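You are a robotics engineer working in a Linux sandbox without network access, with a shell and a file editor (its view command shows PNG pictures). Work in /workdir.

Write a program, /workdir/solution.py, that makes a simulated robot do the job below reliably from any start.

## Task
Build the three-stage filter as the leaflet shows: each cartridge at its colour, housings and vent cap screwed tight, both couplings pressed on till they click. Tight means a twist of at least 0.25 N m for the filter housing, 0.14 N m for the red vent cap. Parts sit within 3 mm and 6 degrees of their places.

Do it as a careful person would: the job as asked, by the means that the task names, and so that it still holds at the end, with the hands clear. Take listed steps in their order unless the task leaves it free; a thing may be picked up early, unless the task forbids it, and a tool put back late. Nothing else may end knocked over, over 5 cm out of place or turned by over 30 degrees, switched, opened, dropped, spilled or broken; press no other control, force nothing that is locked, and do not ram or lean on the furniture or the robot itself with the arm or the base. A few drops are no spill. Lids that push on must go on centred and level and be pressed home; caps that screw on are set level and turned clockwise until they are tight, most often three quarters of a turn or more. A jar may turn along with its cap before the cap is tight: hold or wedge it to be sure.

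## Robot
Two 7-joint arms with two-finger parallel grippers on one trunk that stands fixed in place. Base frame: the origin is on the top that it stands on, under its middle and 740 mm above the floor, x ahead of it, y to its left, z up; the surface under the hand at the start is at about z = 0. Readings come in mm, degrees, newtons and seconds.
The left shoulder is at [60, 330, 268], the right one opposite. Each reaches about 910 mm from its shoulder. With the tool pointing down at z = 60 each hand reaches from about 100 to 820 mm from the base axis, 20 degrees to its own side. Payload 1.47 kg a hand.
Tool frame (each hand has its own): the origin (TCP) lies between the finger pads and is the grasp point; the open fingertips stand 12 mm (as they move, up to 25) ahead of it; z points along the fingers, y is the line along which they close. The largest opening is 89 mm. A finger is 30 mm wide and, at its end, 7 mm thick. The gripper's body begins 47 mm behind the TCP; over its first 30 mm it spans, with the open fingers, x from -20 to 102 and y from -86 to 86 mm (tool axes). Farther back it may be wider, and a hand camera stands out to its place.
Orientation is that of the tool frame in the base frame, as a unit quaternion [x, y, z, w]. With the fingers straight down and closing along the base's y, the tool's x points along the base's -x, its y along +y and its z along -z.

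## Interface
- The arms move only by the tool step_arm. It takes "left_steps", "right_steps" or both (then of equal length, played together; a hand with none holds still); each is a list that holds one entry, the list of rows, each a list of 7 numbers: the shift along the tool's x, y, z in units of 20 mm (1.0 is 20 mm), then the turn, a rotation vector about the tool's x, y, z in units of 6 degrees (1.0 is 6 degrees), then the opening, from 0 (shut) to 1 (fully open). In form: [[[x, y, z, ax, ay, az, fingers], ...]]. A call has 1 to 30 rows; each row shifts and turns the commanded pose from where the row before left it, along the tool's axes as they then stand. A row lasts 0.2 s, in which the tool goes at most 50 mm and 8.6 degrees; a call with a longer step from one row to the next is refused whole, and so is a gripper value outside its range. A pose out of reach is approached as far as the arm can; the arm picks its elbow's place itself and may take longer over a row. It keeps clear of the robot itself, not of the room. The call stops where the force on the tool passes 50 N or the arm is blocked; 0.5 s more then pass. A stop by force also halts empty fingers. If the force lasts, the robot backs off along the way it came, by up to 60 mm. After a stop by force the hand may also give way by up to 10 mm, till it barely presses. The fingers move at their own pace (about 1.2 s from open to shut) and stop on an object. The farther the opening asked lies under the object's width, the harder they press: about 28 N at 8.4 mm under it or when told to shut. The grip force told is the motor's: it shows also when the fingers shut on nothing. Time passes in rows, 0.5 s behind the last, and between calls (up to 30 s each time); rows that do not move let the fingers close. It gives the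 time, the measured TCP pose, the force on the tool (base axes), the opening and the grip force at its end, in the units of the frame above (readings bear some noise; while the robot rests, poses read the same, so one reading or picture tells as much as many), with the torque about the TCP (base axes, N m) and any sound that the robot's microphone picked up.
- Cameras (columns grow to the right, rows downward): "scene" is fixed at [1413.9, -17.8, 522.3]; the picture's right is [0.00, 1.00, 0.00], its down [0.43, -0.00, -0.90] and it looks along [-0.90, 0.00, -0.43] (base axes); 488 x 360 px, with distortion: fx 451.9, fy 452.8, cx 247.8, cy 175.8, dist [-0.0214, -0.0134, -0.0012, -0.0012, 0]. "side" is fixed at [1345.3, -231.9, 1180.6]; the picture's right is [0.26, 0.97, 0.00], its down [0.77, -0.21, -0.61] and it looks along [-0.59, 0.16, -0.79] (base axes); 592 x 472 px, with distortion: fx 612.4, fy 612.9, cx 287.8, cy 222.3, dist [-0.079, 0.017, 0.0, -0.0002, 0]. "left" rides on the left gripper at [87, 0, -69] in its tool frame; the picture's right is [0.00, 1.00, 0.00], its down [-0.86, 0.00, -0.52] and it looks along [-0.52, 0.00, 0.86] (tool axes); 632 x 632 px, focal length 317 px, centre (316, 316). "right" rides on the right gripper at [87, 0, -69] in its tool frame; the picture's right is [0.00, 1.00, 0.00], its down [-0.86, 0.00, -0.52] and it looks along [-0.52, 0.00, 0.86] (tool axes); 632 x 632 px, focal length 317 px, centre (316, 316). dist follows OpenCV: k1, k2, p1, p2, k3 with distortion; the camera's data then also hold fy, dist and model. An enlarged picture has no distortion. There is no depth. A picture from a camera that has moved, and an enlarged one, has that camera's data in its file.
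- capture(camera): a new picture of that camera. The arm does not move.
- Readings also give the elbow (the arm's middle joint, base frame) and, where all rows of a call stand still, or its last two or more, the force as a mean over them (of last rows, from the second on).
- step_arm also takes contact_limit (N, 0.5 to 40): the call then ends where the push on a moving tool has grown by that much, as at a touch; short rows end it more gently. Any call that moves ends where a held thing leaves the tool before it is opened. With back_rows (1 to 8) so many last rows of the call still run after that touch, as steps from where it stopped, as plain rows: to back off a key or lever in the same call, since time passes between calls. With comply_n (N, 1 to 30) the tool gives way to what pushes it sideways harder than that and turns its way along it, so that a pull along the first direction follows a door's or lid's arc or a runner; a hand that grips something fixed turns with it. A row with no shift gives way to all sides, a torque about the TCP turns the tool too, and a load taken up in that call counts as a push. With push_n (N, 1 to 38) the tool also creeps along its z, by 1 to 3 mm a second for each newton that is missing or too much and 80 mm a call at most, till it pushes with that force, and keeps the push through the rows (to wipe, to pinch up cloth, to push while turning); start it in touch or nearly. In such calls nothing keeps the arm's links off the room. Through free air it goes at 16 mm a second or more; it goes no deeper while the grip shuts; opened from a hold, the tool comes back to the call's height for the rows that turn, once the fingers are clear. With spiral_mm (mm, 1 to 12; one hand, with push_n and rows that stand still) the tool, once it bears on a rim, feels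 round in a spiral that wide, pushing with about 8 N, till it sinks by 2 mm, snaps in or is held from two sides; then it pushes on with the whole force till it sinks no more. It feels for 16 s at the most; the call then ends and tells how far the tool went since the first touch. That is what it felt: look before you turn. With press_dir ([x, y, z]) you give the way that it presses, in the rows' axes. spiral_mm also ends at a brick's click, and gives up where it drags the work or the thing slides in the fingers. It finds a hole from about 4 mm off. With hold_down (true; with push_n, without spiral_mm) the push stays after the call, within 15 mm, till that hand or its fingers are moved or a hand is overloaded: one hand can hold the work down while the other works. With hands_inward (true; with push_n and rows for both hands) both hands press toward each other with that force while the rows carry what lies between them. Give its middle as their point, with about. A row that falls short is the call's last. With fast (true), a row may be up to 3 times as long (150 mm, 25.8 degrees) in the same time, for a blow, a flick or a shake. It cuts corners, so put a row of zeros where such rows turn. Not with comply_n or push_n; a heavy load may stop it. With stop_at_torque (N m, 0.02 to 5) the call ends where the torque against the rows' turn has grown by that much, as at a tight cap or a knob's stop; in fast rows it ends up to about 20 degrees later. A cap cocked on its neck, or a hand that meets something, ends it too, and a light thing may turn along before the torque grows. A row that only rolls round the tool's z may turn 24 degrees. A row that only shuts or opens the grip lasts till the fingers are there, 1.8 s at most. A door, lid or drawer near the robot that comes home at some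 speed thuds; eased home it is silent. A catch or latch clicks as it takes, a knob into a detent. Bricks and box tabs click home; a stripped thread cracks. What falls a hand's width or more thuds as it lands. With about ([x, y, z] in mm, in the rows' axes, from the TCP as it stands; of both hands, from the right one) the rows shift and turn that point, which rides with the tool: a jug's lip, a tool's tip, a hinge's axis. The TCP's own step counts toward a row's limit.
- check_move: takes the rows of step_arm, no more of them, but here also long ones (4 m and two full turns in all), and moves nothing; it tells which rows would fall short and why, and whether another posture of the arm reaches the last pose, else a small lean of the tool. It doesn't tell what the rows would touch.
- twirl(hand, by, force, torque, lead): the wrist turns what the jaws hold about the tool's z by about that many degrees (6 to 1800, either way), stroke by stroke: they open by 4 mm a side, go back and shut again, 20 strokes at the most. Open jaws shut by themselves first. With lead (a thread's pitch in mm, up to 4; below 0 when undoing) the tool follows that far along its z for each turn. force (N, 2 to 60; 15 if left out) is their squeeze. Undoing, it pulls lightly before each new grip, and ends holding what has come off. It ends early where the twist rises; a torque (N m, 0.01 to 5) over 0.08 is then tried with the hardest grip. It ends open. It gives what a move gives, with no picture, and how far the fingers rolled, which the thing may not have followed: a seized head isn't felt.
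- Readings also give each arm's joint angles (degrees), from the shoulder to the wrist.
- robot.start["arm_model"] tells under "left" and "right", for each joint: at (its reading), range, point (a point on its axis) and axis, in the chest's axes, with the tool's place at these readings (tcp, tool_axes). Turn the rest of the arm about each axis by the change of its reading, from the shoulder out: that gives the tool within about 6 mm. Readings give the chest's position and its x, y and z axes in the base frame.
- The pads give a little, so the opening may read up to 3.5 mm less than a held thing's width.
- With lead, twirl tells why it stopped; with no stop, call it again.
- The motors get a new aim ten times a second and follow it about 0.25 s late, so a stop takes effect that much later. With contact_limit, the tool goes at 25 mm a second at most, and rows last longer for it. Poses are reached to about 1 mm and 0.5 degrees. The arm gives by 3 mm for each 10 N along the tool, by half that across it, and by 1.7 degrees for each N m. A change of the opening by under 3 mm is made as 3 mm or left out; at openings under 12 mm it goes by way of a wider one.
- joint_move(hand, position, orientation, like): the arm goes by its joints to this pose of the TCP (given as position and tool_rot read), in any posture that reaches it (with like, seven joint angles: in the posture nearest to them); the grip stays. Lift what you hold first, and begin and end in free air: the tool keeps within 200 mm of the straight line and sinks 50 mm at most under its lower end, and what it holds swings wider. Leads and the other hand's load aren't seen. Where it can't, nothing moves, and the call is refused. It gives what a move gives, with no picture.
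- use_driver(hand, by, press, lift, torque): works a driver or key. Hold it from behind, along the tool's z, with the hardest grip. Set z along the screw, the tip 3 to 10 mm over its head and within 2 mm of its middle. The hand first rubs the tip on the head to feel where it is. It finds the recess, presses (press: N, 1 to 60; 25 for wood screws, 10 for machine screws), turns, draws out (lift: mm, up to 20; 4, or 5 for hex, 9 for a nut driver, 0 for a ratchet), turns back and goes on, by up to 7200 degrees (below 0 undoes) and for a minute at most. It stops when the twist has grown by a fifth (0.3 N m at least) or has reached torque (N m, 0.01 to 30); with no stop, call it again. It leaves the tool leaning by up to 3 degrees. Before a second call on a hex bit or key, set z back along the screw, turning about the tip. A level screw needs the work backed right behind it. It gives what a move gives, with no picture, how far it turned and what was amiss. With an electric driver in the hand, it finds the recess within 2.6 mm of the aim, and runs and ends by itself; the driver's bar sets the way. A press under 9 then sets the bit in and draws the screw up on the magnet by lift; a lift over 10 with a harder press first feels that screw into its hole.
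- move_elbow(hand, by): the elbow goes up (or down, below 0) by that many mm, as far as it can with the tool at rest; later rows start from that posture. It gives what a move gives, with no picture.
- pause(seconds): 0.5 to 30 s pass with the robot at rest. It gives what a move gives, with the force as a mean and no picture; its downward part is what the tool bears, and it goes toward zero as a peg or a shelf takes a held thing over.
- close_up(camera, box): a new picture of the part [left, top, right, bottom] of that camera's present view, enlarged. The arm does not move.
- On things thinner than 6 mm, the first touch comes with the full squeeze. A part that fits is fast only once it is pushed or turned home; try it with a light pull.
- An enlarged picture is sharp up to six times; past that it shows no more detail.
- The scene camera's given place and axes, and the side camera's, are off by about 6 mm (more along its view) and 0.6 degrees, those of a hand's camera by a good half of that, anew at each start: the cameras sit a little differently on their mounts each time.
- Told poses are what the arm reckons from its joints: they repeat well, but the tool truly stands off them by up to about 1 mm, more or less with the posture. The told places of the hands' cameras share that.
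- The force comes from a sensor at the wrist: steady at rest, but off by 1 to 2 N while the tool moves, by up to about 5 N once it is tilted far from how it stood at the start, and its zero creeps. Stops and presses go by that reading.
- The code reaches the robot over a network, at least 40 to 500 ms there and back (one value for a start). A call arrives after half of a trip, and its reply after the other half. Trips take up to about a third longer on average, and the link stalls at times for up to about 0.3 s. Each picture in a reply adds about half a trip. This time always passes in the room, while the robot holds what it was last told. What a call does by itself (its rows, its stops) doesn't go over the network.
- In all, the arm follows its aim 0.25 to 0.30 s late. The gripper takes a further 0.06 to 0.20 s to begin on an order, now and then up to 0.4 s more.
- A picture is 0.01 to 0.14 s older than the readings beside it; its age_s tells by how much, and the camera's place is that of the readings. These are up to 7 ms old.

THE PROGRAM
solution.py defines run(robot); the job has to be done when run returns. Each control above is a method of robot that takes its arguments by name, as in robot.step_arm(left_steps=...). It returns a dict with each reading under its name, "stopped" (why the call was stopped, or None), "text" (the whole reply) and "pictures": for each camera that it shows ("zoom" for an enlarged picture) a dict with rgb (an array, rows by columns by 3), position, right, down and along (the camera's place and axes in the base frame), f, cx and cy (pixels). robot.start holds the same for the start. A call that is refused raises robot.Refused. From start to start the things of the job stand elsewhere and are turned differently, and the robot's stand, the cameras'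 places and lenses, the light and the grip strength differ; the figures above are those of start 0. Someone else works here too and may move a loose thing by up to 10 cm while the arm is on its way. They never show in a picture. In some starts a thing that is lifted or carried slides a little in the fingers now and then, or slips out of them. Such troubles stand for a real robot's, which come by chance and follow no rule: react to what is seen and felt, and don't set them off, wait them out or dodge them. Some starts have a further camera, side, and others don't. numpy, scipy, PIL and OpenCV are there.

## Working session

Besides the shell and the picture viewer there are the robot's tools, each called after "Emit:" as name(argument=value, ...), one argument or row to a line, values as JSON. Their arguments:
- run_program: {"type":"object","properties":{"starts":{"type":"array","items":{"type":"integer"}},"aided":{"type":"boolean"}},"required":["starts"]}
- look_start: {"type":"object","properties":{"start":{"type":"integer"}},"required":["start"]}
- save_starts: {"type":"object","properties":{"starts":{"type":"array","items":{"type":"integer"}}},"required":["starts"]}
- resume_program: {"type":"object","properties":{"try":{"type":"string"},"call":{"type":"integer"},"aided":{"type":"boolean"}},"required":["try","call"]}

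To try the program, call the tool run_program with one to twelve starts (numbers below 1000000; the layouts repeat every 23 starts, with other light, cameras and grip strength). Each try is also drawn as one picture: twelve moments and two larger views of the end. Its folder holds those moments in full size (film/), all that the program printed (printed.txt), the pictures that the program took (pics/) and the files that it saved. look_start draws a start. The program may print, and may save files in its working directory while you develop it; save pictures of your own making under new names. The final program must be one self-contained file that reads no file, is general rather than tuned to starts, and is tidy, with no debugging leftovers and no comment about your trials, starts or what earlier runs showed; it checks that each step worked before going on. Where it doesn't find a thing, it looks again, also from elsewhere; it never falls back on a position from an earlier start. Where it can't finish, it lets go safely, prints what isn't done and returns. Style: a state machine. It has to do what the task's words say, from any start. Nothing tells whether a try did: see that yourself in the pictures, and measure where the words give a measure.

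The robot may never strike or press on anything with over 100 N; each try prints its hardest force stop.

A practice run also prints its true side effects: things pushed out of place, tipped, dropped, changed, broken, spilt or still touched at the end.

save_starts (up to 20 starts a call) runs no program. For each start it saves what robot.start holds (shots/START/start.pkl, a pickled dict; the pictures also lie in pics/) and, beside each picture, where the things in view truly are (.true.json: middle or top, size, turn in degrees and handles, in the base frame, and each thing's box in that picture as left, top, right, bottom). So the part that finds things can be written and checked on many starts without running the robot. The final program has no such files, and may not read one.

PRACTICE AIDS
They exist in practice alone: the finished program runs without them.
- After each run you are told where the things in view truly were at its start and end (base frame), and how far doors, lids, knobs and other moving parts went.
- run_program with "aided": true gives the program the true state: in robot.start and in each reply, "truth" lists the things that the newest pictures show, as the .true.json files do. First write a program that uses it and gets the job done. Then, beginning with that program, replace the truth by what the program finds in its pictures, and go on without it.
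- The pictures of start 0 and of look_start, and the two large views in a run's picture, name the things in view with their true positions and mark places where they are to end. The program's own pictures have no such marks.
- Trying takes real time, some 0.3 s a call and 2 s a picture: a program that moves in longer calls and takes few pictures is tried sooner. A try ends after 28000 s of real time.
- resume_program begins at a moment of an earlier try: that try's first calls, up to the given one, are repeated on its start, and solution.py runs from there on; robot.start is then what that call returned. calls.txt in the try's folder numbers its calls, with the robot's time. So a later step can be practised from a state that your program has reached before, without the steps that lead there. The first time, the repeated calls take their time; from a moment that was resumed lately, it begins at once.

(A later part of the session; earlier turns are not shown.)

```bash
cd /workdir && wc -l src/* && cat src/a_geometry.py src/b_robot.py src/c_arm.py
```

```text
  192 src/a_geometry.py
  170 src/b_robot.py
  242 src/c_arm.py
  254 src/d_vision.py
  166 src/e_things.py
  117 src/f_scene.py
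  291 src/g_plan.py
  539 src/h_job.py
 1971 total
"""Builds the three-stage filter.

The program is a state machine (class Job, at the end). It rests on a model of the
table top that is found and kept up to date with the hand cameras, and on a planner
that chooses hand, grasp and path within that model. Units are mm, degrees and N.
"""
import itertools
from collections import namedtuple

import cv2
import numpy as np
from scipy.ndimage import gaussian_filter1d
from scipy.optimize import least_squares
from scipy.spatial.transform import Rotation


class Setback(Exception):
    """A step didn't work; the job looks again and repeats it."""


class Refusal(Setback):
    """The robot wouldn't take a call."""


# ---------------------------------------------------------------- geometry

UP = np.array([0.0, 0.0, 1.0])


def length(v):
    return np.sqrt(np.einsum("...i,...i", v, v))


def unit(v):
    return v / np.maximum(length(v), 1e-9)[..., None]


def angle(a, b):
    return np.degrees(np.arccos(np.clip((unit(a) * unit(b)).sum(-1), -1, 1)))


def heading(degrees):
    """The level unit vector with that bearing."""
    a = np.radians(degrees)
    return np.stack([np.cos(a), np.sin(a), 0 * a], -1)


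def bearing(v):
    return np.degrees(np.arctan2(v[..., 1], v[..., 0]))


def level(v):
    return v * [1, 1, 0]


def turn(axis, degrees=1.0):
    """The rotation by that many degrees times the length of the axis."""
    return Rotation.from_rotvec(np.radians(degrees) * np.asarray(axis, float)).as_matrix()


def turn_onto(a, b):
    """The shortest rotation that takes direction a to direction b."""
    return turn(unit(np.cross(a, b)), angle(a, b))


def turn_vector(matrix):
    return np.degrees(Rotation.from_matrix(matrix).as_rotvec())


def frame(z, y=None):
    """Axes, as columns, with this z and with y as near to the given one as can be."""
    z = unit(np.asarray(z, float))
    if y is None:
        y = [0, 1, 0] if abs(z[2]) > 0.7 else np.cross(UP, z)
    x = unit(np.cross(y, z))
    return np.stack([x, np.cross(z, x), z], -1)


def grid(*ranges):
    """All combinations of the values, one to a row."""
    return np.stack(np.meshgrid(*ranges, indexing="ij"), -1).reshape(-1, len(ranges))


class Pose(namedtuple("Pose", "at axes")):
    """A position with axes (the columns of a matrix)."""

    def place(self, points):
        return self.at + np.asarray(points) @ self.axes.T

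    def local(self, points):
        return (points - self.at) @ self.axes

    def then(self, inner):
        return Pose(self.place(inner.at), self.axes @ inner.axes)

    def inverse(self):
        return Pose(-self.at @ self.axes, self.axes.T)

    def shifted(self, by):
        return Pose(self.at + by, self.axes)

    def backed(self, distance):
        return self.shifted(-distance * self.axes[:, 2])

    def turned(self, matrix, about):
        return Pose(about + matrix @ (self.at - about), matrix @ self.axes)

    def toward(self, goal, share):
        swing = turn_vector(goal.axes @ self.axes.T)
        return Pose(self.at + share * (goal.at - self.at), turn(swing, share) @ self.axes)


class Solid:
    """A box or a cylinder (along its z), swollen by a skin."""

    def __init__(self, pose, half, is_round=False, skin=0.0):
        self.pose, self.half, self.is_round, self.skin = pose, np.asarray(half), is_round, skin
        self.top = pose.at[2] + np.abs(pose.axes[2]) @ (self.half[[0, 0, 1]] if is_round else self.half) + skin

    def distance(self, points):
        local = np.abs(self.pose.local(points))
        x, y, z = local[..., 0], local[..., 1], local[..., 2]
        if self.is_round:
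            x, z = np.hypot(x, y) - self.half[0], z - self.half[1]
            y = np.minimum(x, 0)
        else:
            x, y, z = x - self.half[0], y - self.half[1], z - self.half[2]
        deepest = np.maximum(np.maximum(x, y), z)
        outside = np.sqrt(np.maximum(x, 0) ** 2 + np.maximum(y, 0) ** 2 + np.maximum(z, 0) ** 2)
        return np.where(deepest > 0, outside, deepest) - self.skin

    def moved(self, pose, skin=0.0):
        return Solid(pose.then(self.pose), self.half, self.is_round, self.skin + skin)

    def ray_lengths(self, origin, rays):
        """How many times its own length each ray runs until it meets the solid."""
        half = self.half + self.skin
        start, along = self.pose.local(origin), rays @ self.pose.axes + 1e-9
        flats = slice(2, 3) if self.is_round else slice(3)
        one, other = ((k * half[-1 if self.is_round else flats] - start[flats]) / along[..., flats] for k in (-1, 1))
        enter, leave = np.minimum(one, other).max(-1), np.maximum(one, other).min(-1)
        if self.is_round:
            square = (along[..., :2] ** 2).sum(-1)
            nearest = -along[..., :2] @ start[:2] / square
            chord = np.sqrt(np.maximum(nearest**2 - (start[:2] @ start[:2] - half[0] ** 2) / square, 0))
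            enter, leave = np.maximum(enter, nearest - chord), np.minimum(leave, nearest + chord)
        return np.where((enter < leave) & (enter > 0), enter, np.inf)


class Outside:
    """All that lies farther than a margin from a solid."""

    top = np.inf

    def __init__(self, solid, margin):
        self.solid, self.margin = solid, margin

    def distance(self, points):
        return self.margin - self.solid.distance(points)


def box(pose, low, high):
    low, high = np.array(low, float), np.array(high, float)
    return Solid(Pose(pose.place((low + high) / 2), pose.axes), (high - low) / 2)


def cylinder(start, end, radius, skin=0.0):
    start, end = np.array(start, float), np.array(end, float)
    pose = Pose((start + end) / 2, frame(end - start))
    return Solid(pose, [radius, length(end - start) / 2], True, skin)


def capsule(start, end, radius):
    return cylinder(start, end, 0.0, radius)


def ray_lengths(origin, rays, solids):
    return np.min([solid.ray_lengths(origin, rays) for solid in solids], 0)


def clearance(points, radii, solids, enough=60.0):
    """For each set of balls (points: sets by balls by 3), its least gap to the solids, up to enough."""
    middle = points.mean(1)
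    spread = (length(points - middle[:, None]) + radii).max(1)
    gap = np.full(len(points), enough)
    for solid in solids:
        near = solid.distance(middle) - spread < gap
        if near.any():
            gap[near] = np.minimum(gap[near], (solid.distance(points[near]) - radii).min(1))
    return gap


# ---------------------------------------------------------------- the robot's build

UPPER_ARM = np.array([52.5, 0.0, 293.0])
FOREARM = np.array([-77.5, 0.0, 342.5])
WRIST_TO_TCP = np.array([-76.0, 0.0, 246.8])
TOOL_FLIP = np.diag([-1.0, -1.0, 1.0])
JOINT_LOW = np.array([-172, -113, -172, 3, -172, -85, -172.0])
JOINT_HIGH = np.array([172, 115, 172, 176, 172, 150, 172.0])
JOINT_WEIGHT = np.array([1.0, 1.0, 0.8, 0.8, 0.6, 0.6, 0.4])
FULL_OPENING = 89.0
LEAST_GAP, TRAVEL_GAP, ROOM = 1.5, 25.0, 30.0

WORLD = Pose(np.zeros(3), np.eye(3))
TABLE = box(WORLD, [-3000, -3000, -500], [3000, 3000, 0])
MAST = [
    cylinder([0, 0, 0], [0, 0, 45], 47),
    cylinder([0, 0, 45], [0, 0, 100], 40),
    box(WORLD, [-80, -27, 85], [75, 27, 107]),
    cylinder([-77, 0, 85], [-77, 0, 124], 33),
    capsule([-3, 0, 100], [-186, 0, 800], 20),
    capsule([-170, 0, 850], [-170, 0, 1100], 100),
]
PEDESTALS = [
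    solid
    for y in (-330, 330)
    for solid in (cylinder([60, y, 0], [60, y, 14], 66), cylinder([60, y, 0], [60, y, 200], 50),
                  capsule([60, y, 220], [60, y, 275], 57), box(WORLD, [-55, y - 35, 0], [60, y + 35, 90]))
]
PEDESTAL_ZONES = [solid.moved(WORLD, 11.0) for solid in PEDESTALS]


def about_z(a):
    c, s, o = np.cos(a), np.sin(a), np.zeros_like(a)
    return np.stack([c, -s, o, s, c, o, o, o, o + 1], -1).reshape(a.shape + (3, 3))


def about_y(a):
    c, s, o = np.cos(a), np.sin(a), np.zeros_like(a)
    return np.stack([c, o, s, o, o + 1, o, -s, o, c], -1).reshape(a.shape + (3, 3))


def fingertip(opening):
    """How far the fingertips stand ahead of the TCP."""
    return np.sqrt(55.0**2 - (opening / 2 - 8.9) ** 2) - 30.0


def hand_balls(opening):
    """The hand as balls in the tool frame, one to a row: x, y, z, radius."""
    y, tip = opening / 2, fingertip(opening)
    across = np.linspace(-15.5, 15.5, 5)
    pivot = np.array([0, y + 11, tip - 45, 9])
    corner = np.array([0, np.interp(opening, [0, 25, 57, 89], [47, 57, 70, 80]),
                       np.interp(opening, [0, 25, 57, 89], [-46, -49, -57, -71]), 10])
    side = np.vstack([
        grid(across, [y, y + 7], tip - np.array([0, 7, 15, 26, 38]), [0]),
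        grid([-7.8, 0, 7.8], [y + 16], tip - np.array([7, 14, 23, 33]), [0]),
        np.linspace(pivot, corner, 5),
        np.linspace(corner, [0, 50, -85, 12], 4)[1:],
        np.linspace([0, y + 3, tip - 50, 14], [0, 22, -70, 15], 3),
        grid([-12, 12], [13, 38], [-62], [15]),
        grid([0], [22], [-85, -108, -130], [35]),
    ])
    middle = np.array([
        [92, 0, -83, 22], [70, 0, -95, 14], [50, 0, -108, 16], [-42, 0, -100, 25],
        [0, 0, -165, 45], [0, 0, -205, 45], [0, 0, -250, 48],
    ])
    return np.vstack([side, side * [1, -1, 1, 1], middle])


class Linkage:
    """Kinematics of one arm. Joint angles come in rows, so that many are handled at once."""

    def __init__(self, side):
        flip = -1 if side == "left" else 1
        self.shoulder = np.array([60.0, -330.0 * flip, 268.0])
        self.sign = np.array([flip, 1, flip, 1, flip, 1, flip])

    def chain(self, joints):
        """The axes after each joint, and the places of elbow, wrist and TCP."""
        angles = np.radians(joints * self.sign)
        axes = [about_z(angles[..., 0])]
        for i in range(1, 7):
            axes.append(axes[-1] @ (about_y if i % 2 else about_z)(angles[..., i]))
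        elbow = self.shoulder + axes[2] @ UPPER_ARM
        wrist = elbow + axes[3] @ FOREARM
        return axes, elbow, wrist, wrist + axes[5] @ WRIST_TO_TCP

    def tool(self, joints):
        axes, _, _, tcp = self.chain(joints)
        return Pose(tcp, axes[6] @ TOOL_FLIP)

    def jacobian(self, joints):
        """The TCP's speed (in units of 300 mm) and turn rate for each joint's rate."""
        axes, elbow, wrist, tcp = self.chain(joints)
        pivots = [self.shoulder] * 3 + [elbow, wrist, wrist, tcp]
        columns = []
        for i, pivot in enumerate(pivots):
            axis = axes[i][..., 1 if i % 2 else 2] * self.sign[i]
            columns.append(np.concatenate([np.cross(axis, tcp - pivot) / 300, axis], -1))
        return np.stack(columns, -1)

    def follow(self, joints, goal):
        """The postures that a short straight move leads to, and which of them arrive."""
        for _ in range(6):
            now = self.tool(joints)
            swing = np.radians(turn_vector(goal.axes @ np.swapaxes(now.axes, -1, -2)))
            error = np.concatenate([(goal.at - now.at) / 300, swing], -1)
            if length(error).max() < 0.001:
                break
            jacobian = self.jacobian(joints)
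            back = np.swapaxes(jacobian, -1, -2)
            step = back @ np.linalg.solve(jacobian @ back + 1e-4 * np.eye(6), error[..., None])
            joints = joints + np.clip(np.degrees(step[..., 0]), -20, 20)
        return joints, (length(error) < 0.001) & self.allowed(joints)

    @staticmethod
    def allowed(joints):
        return ((joints > JOINT_LOW) & (joints < JOINT_HIGH)).all(-1)

    def postures(self, goal):
        """Postures that reach a pose: those for each whole degree of the last joint."""
        a7 = np.radians(np.arange(JOINT_LOW[6], JOINT_HIGH[6]))
        hand = goal.axes @ TOOL_FLIP @ about_z(-a7)
        reach = np.einsum("nji,nj->ni", hand, goal.at - hand @ WRIST_TO_TCP - self.shoulder)
        upper, fore = length(UPPER_ARM), length(FOREARM)
        bend = (length(reach) ** 2 - upper**2 - fore**2) / (2 * upper * fore)
        a4 = (np.arccos(np.clip(bend, -1, 1)) + np.arctan2(UPPER_ARM[0], UPPER_ARM[2])
              - np.arctan2(FOREARM[0], FOREARM[2]))
        arm = about_y(-a4) @ UPPER_ARM + FOREARM
        sine = -reach[:, 1] / arm[:, 0]
        good = (np.abs(bend) < 0.998) & (np.abs(sine) < 1)
        a7, hand, reach, a4, arm, sine = (v[good] for v in (a7, hand, reach, a4, arm, sine))
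        found = []
        for a5 in (np.arcsin(sine), np.pi - np.arcsin(sine)):
            a6 = np.arctan2(arm[:, 0] * np.cos(a5), arm[:, 2]) - np.arctan2(reach[:, 0], reach[:, 2])
            m = hand @ about_y(-a6) @ about_z(-a5) @ about_y(-a4)
            for k in (1, -1):
                found.append(np.stack([
                    np.arctan2(k * m[:, 1, 2], k * m[:, 0, 2]), k * np.arccos(np.clip(m[:, 2, 2], -1, 1)),
                    np.arctan2(k * m[:, 2, 1], -k * m[:, 2, 0]), a4, a5, a6, a7], 1))
        middle = (JOINT_LOW + JOINT_HIGH) / 2
        joints = (np.degrees(np.vstack(found)) * self.sign - middle + 180) % 360 - 180 + middle
        return joints[self.allowed(joints)]

    def strain(self, joints):
        """How awkward postures are: elbow low, arm twisted, joints near their ends."""
        elbow = self.chain(joints)[1]
        room = np.minimum(joints - JOINT_LOW, JOINT_HIGH - joints)
        twist = np.abs(joints[..., 2]) + np.abs(joints[..., 4]) + np.maximum(np.abs(joints[..., 0]) - 90, 0)
        return (570 - elbow[..., 2]) / 200 + twist / 120 + (np.maximum(22 - room, 0) ** 2).sum(-1) / 300

    def link_balls(self, joints):
        """Upper arm, forearm and wrist as balls: their middles for each posture, and their radii."""
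        axes, elbow, wrist, _ = self.chain(joints)
        side = 72.0 * self.sign[0]
        middles = [self.shoulder + axes[1] @ spot
                   for spot in ([0, side, 0], [0, side, 55], [0, side, 105], [0, 0, 135], [0, 0, 200])]
        middles.append(elbow)
        middles += [wrist - axes[3] @ [0, 0, back] for back in (300.0, 240.0, 180.0, 120.0, 60.0, 0.0)]
        middles.append(wrist + axes[5] @ [-40.0, 0, 0])
        return np.stack(middles, -2), np.array([58, 58, 58, 64, 70, 95, 70, 55, 52, 58, 70, 70, 55.0])

    def solids(self, joints):
        """The arm as an obstacle for the other one."""
        tool = self.tool(joints)
        links = [Solid(Pose(middle, np.eye(3)), np.zeros(3), skin=radius + 4)
                 for middle, radius in zip(*self.link_balls(joints))]
        return links + [capsule(tool.place([0, 0, -60]), tool.place([0, 0, -200]), 115)]


# ---------------------------------------------------------------- moving an arm

class Arm:
    """One arm with its hand: readings, straight moves and paths round obstacles."""

    def __init__(self, robot, side, readings):
        self.robot, self.side, self.readings = robot, side, readings
        self.linkage, self.bias = Linkage(side), np.zeros(len(LIKELY_BIAS))
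        self.aim = self.pose
        self.asked = FULL_OPENING
        self.load, self.has_clicked, self.refused = np.zeros((0, 4)), False, []
        self.random = np.random.default_rng(0)
        first = View(readings["pictures"][side], self.bias, [])
        self.lens, self.focal, self.picture_size = self.pose.inverse().then(first.told), first.focal, first.size

    @property
    def pose(self):
        axes = Rotation.from_quat(self.readings[self.side + "_tool_rot"]).as_matrix()
        return Pose(self.readings[self.side + "_position"] + self.bias[6:], axes)

    @property
    def joints(self):
        return np.array(self.readings[self.side + "_joint angles"])

    @property
    def opening(self):
        return self.readings[self.side + "_opening"]

    @property
    def is_empty(self):
        return self.opening < 3

    @property
    def force(self):
        return np.array(self.readings[self.side + "_contact_force"])

    def call(self, control, **arguments):
        try:
            reply = getattr(self.robot, control)(**arguments)
        except self.robot.Refused as refusal:
            raise Refusal(f"{control} was refused: {refusal}")
        self.readings.update(reply)
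        self.has_clicked |= "heard: snap" in reply["text"]
        return reply

    def play(self, rows, **options):
        """Plays rows; returns why they were stopped, or None."""
        for first in range(0, len(rows), 30):
            part = [[float(v) for v in row] + [self.asked / FULL_OPENING] for row in rows[first:first + 30]]
            reply = self.call("step_arm", **{self.side + "_steps": [part]}, **options)
            if reply["stopped"] or "out of reach" in reply["text"]:
                self.aim = self.pose
                return reply["stopped"] or "out of reach"
        return None

    def glide(self, goal, pace=20.0, **options):
        """Goes straight to a pose, pace mm to a row; returns why it was stopped, or None."""
        start, rows = self.aim, []
        shift, swing = goal.at - start.at, turn_vector(start.axes.T @ goal.axes)
        count = int(max(length(shift) / pace, length(swing) / min(pace, 7.0))) + 1
        for i in range(1, count + 1):
            # Rows count to two decimals; each makes up for the rounding of the one before.
            step = self.aim.inverse().then(start.toward(goal, i / count))
            rows.append(np.round(np.r_[step.at / 20, turn_vector(step.axes) / 6], 2))
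            self.aim = self.aim.then(Pose(20 * rows[-1][:3], turn(rows[-1][3:], 6)))
        stopped = self.play(rows, **options)
        if stopped and "lies on the row's line" in stopped and length(shift) > 0.5:
            self.aim = start.toward(goal, (self.pose.at - start.at) @ shift / (shift @ shift))
        return stopped

    def try_out(self, poses):
        """Asks the robot whether it would go straight through the poses."""
        steps = [a.inverse().then(b) for a, b in zip([self.aim] + poses, poses)]
        rows = [[*map(float, step.at / 20), *map(float, turn_vector(step.axes) / 6), self.asked / FULL_OPENING]
                for step in steps]
        short = self.call("check_move", **{self.side + "_steps": [rows]}).get(self.side + " hand would fall short")
        if short:
            raise Refusal(f"the {self.side} hand would fall short: {short}")

    def was_mere_slide(self, stopped):
        """Whether a move was stopped for a lost load that is still between the fingers."""
        if "left the tool" not in (stopped or ""):
            return False
        self.call("pause", seconds=1.0)
        return not self.is_empty

    def go(self, goal, pace=20.0, **options):
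        stopped = self.glide(goal, pace, **options)
        if self.was_mere_slide(stopped):
            stopped = self.glide(goal, pace, **options)
        if stopped:
            raise Setback(f"the {self.side} hand was stopped: {stopped}")

    def settle(self, goal, pace=10.0, **options):
        """Goes to a pose close by, making up for it if the arm is off by more than it scatters."""
        self.go(goal, pace, **options)
        miss = self.pose.at - goal.at
        if length(miss) > 0.9:
            self.aim = goal.shifted(0.8 * miss)
            self.go(goal)

    def rise(self, height, pace=12.0):
        self.go(self.aim.shifted(UP * height), pace)

    def feel_in(self, force):
        """Presses what the hand holds down while feeling round for its seat; tells whether that was found."""
        down = (-UP @ self.aim.axes).tolist()
        stopped = self.play([np.zeros(6)] * 2, push_n=force, spiral_mm=6, press_dir=down)
        self.aim = self.pose
        return "it sank" in (stopped or "") or self.has_clicked

    def look(self, target=None, span=None):
        """A view from the hand's camera: all of it, or enlarged to a span round a target."""
        self.call("pause", seconds=0.5)
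        if target is None:
            picture = self.call("capture", camera=self.side)["pictures"][self.side]
        else:
            local = self.pose.then(self.lens).local(target)
            half = np.clip(self.focal * span / 2 / max(local[2], 1), 55, self.picture_size.min() / 2)
            middle = self.picture_size / 2 + self.focal * local[:2] / max(local[2], 1)
            middle = np.clip(middle, half, self.picture_size - half)
            part = [int(v) for v in (*(middle - half), *(middle + half))]
            picture = self.call("close_up", camera=self.side, box=part)["pictures"]["zoom"]
        return View(picture, self.bias, hand_solids(self.pose, self.opening) + MAST + PEDESTALS)

    def jaws(self, opening):
        self.asked = float(np.clip(opening, 0, FULL_OPENING))
        self.play([np.zeros(6)])

    def swing(self, joints, splits=3):
        """Goes by the joints to a posture close by; in two halves if the whole is refused."""
        goal = self.linkage.tool(joints)
        order = dict(hand=self.side, position=goal.at.tolist(), like=joints.tolist(),
                     orientation=Rotation.from_matrix(goal.axes).as_quat().tolist())
        try:
            stopped = self.call("joint_move", **order)["stopped"]
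        except Refusal:
            if not splits:
                if self.glide(goal.shifted(self.bias[6:])):
                    raise
                return
            for half in ((self.joints + joints) / 2, joints):
                self.swing(half, splits - 1)
            return
        if self.was_mere_slide(stopped):
            stopped = self.call("joint_move", **order)["stopped"]
        self.aim = self.pose if stopped else goal.shifted(self.bias[6:])
        if stopped:
            raise Setback(f"the {self.side} arm was stopped: {stopped}")

    def link_gaps(self, joints, balls, solids):
        """For each posture, the least gap from the links to the solids and to the hand's balls."""
        links, radii = self.linkage.link_balls(joints)
        tool = self.linkage.tool(joints)
        upper_arm = (links[:, :7] - tool.at[:, None]) @ tool.axes
        own = length(balls[:, None, :3] - upper_arm[:, None]) - balls[:, 3, None] - radii[:7]
        tall = [solid for solid in solids if solid.top > (links[..., 2] - radii).min() - ROOM]
        return np.min([own.min((1, 2)), clearance(links, radii, tall, ROOM),
                       clearance(links[:, 8:], radii[8:], PEDESTALS, ROOM)], 0)

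    def gaps(self, joints, balls, solids):
        """For each posture, the least gap that the arm and the hand's balls leave."""
        tool = self.linkage.tool(joints)
        points = tool.at[:, None] + balls[:, :3] @ np.swapaxes(tool.axes, 1, 2)
        hand_gaps = clearance(points, balls[:, 3], solids + PEDESTAL_ZONES, ROOM)
        return np.minimum(hand_gaps, self.link_gaps(joints, balls, solids))

    def travel(self, goal, solids):
        """Goes by the joints to a posture, on a path that keeps away from the solids."""
        balls = np.vstack([hand_balls(self.opening), self.load])
        ends = np.array([self.joints, goal])
        end_gaps = self.gaps(ends, balls, solids)

        def is_free(a, b):
            way = np.linspace(a, b, int(length((b - a) * JOINT_WEIGHT) / 2) + 2)
            from_ends = length((way[:, None] - ends) * JOINT_WEIGHT)
            needed = np.minimum((end_gaps - 2 + 0.3 * from_ends).min(1), TRAVEL_GAP)
            return all((self.gaps(way[i::4], balls, solids) > needed[i::4]).all()
                       for i in range(min(4, len(way))))

        path = self.find_path(ends[0], goal, is_free)
        for a, b in zip(path, path[1:]):
            count = int(np.abs((b - a) * JOINT_WEIGHT).max() / 40) + 1
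            for joints in np.linspace(a, b, count + 1)[1:]:
                self.swing(joints)

    def find_path(self, start, goal, is_free):
        """Grows paths from both ends through random postures until two of them meet."""
        if is_free(start, goal):
            return [start, goal]
        trees, found = ([[start]], [[goal]]), []
        for attempt in range(600):
            if found and attempt > 60 or len(found) > 4:
                break
            ours, theirs = trees[attempt % 2], trees[1 - attempt % 2]
            spot = start + (goal - start) * self.random.random()
            raised = self.linkage.tool(spot).shifted(UP * self.random.uniform(0, 250))
            spot = self.linkage.follow(spot, raised)[0] + self.random.normal(0, 4 + attempt / 8, 7)
            spot = np.clip(spot, JOINT_LOW + 3, JOINT_HIGH - 3)
            branch = min(ours, key=lambda path: length((path[-1] - spot) * JOINT_WEIGHT))
            if not is_free(branch[-1], spot):
                continue
            ours.append(branch + [spot])
            for other in (theirs[0], min(theirs, key=lambda path: length((path[-1] - spot) * JOINT_WEIGHT))):
                if is_free(spot, other[-1]):
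                    path = ours[-1] + other[::-1]
                    found.append(path[::-1] if attempt % 2 else path)
                    break
        if not found:
            raise Setback(f"the {self.side} arm finds no free path")
        path = min(found, key=lambda path: length(np.diff(path, axis=0) * JOINT_WEIGHT).sum())
        for i in range(len(path) - 2, 0, -1):
            if is_free(path[i - 1], path[i + 1]):
                del path[i]
        return path

    def posture_for(self, poses, balls, solids, near=None):
        """The easiest posture at the first pose from which straight moves lead through the
        others, with its cost; None if there is none."""
        if any(length(poses[0].at - pose.at) < 20 and length(turn_vector(pose.axes.T @ poses[0].axes)) < 12
               for pose in self.refused):
            return None
        starts = self.linkage.postures(poses[0])
        hands = np.array([pose.place(balls[:, :3]) for pose in poses])
        if not len(starts) or clearance(hands, balls[:, 3], solids + PEDESTAL_ZONES, ROOM).min() < LEAST_GAP:
            return None
        cost = self.linkage.strain(starts)
        if near is not None:
            cost = cost + length((starts - near) * JOINT_WEIGHT) / 150
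        order = np.argsort(cost)
        order = np.r_[order[:24:4], order[24::12]][:20]
        starts, cost = starts[order], cost[order]
        joints = starts
        for pose in poses:
            joints, good = self.linkage.follow(joints, pose)
            good &= self.link_gaps(joints, balls, solids) > LEAST_GAP
            if not good.any():
                return None
            starts, cost, joints = starts[good], cost[good], joints[good]
        return starts[0], cost[0]
```

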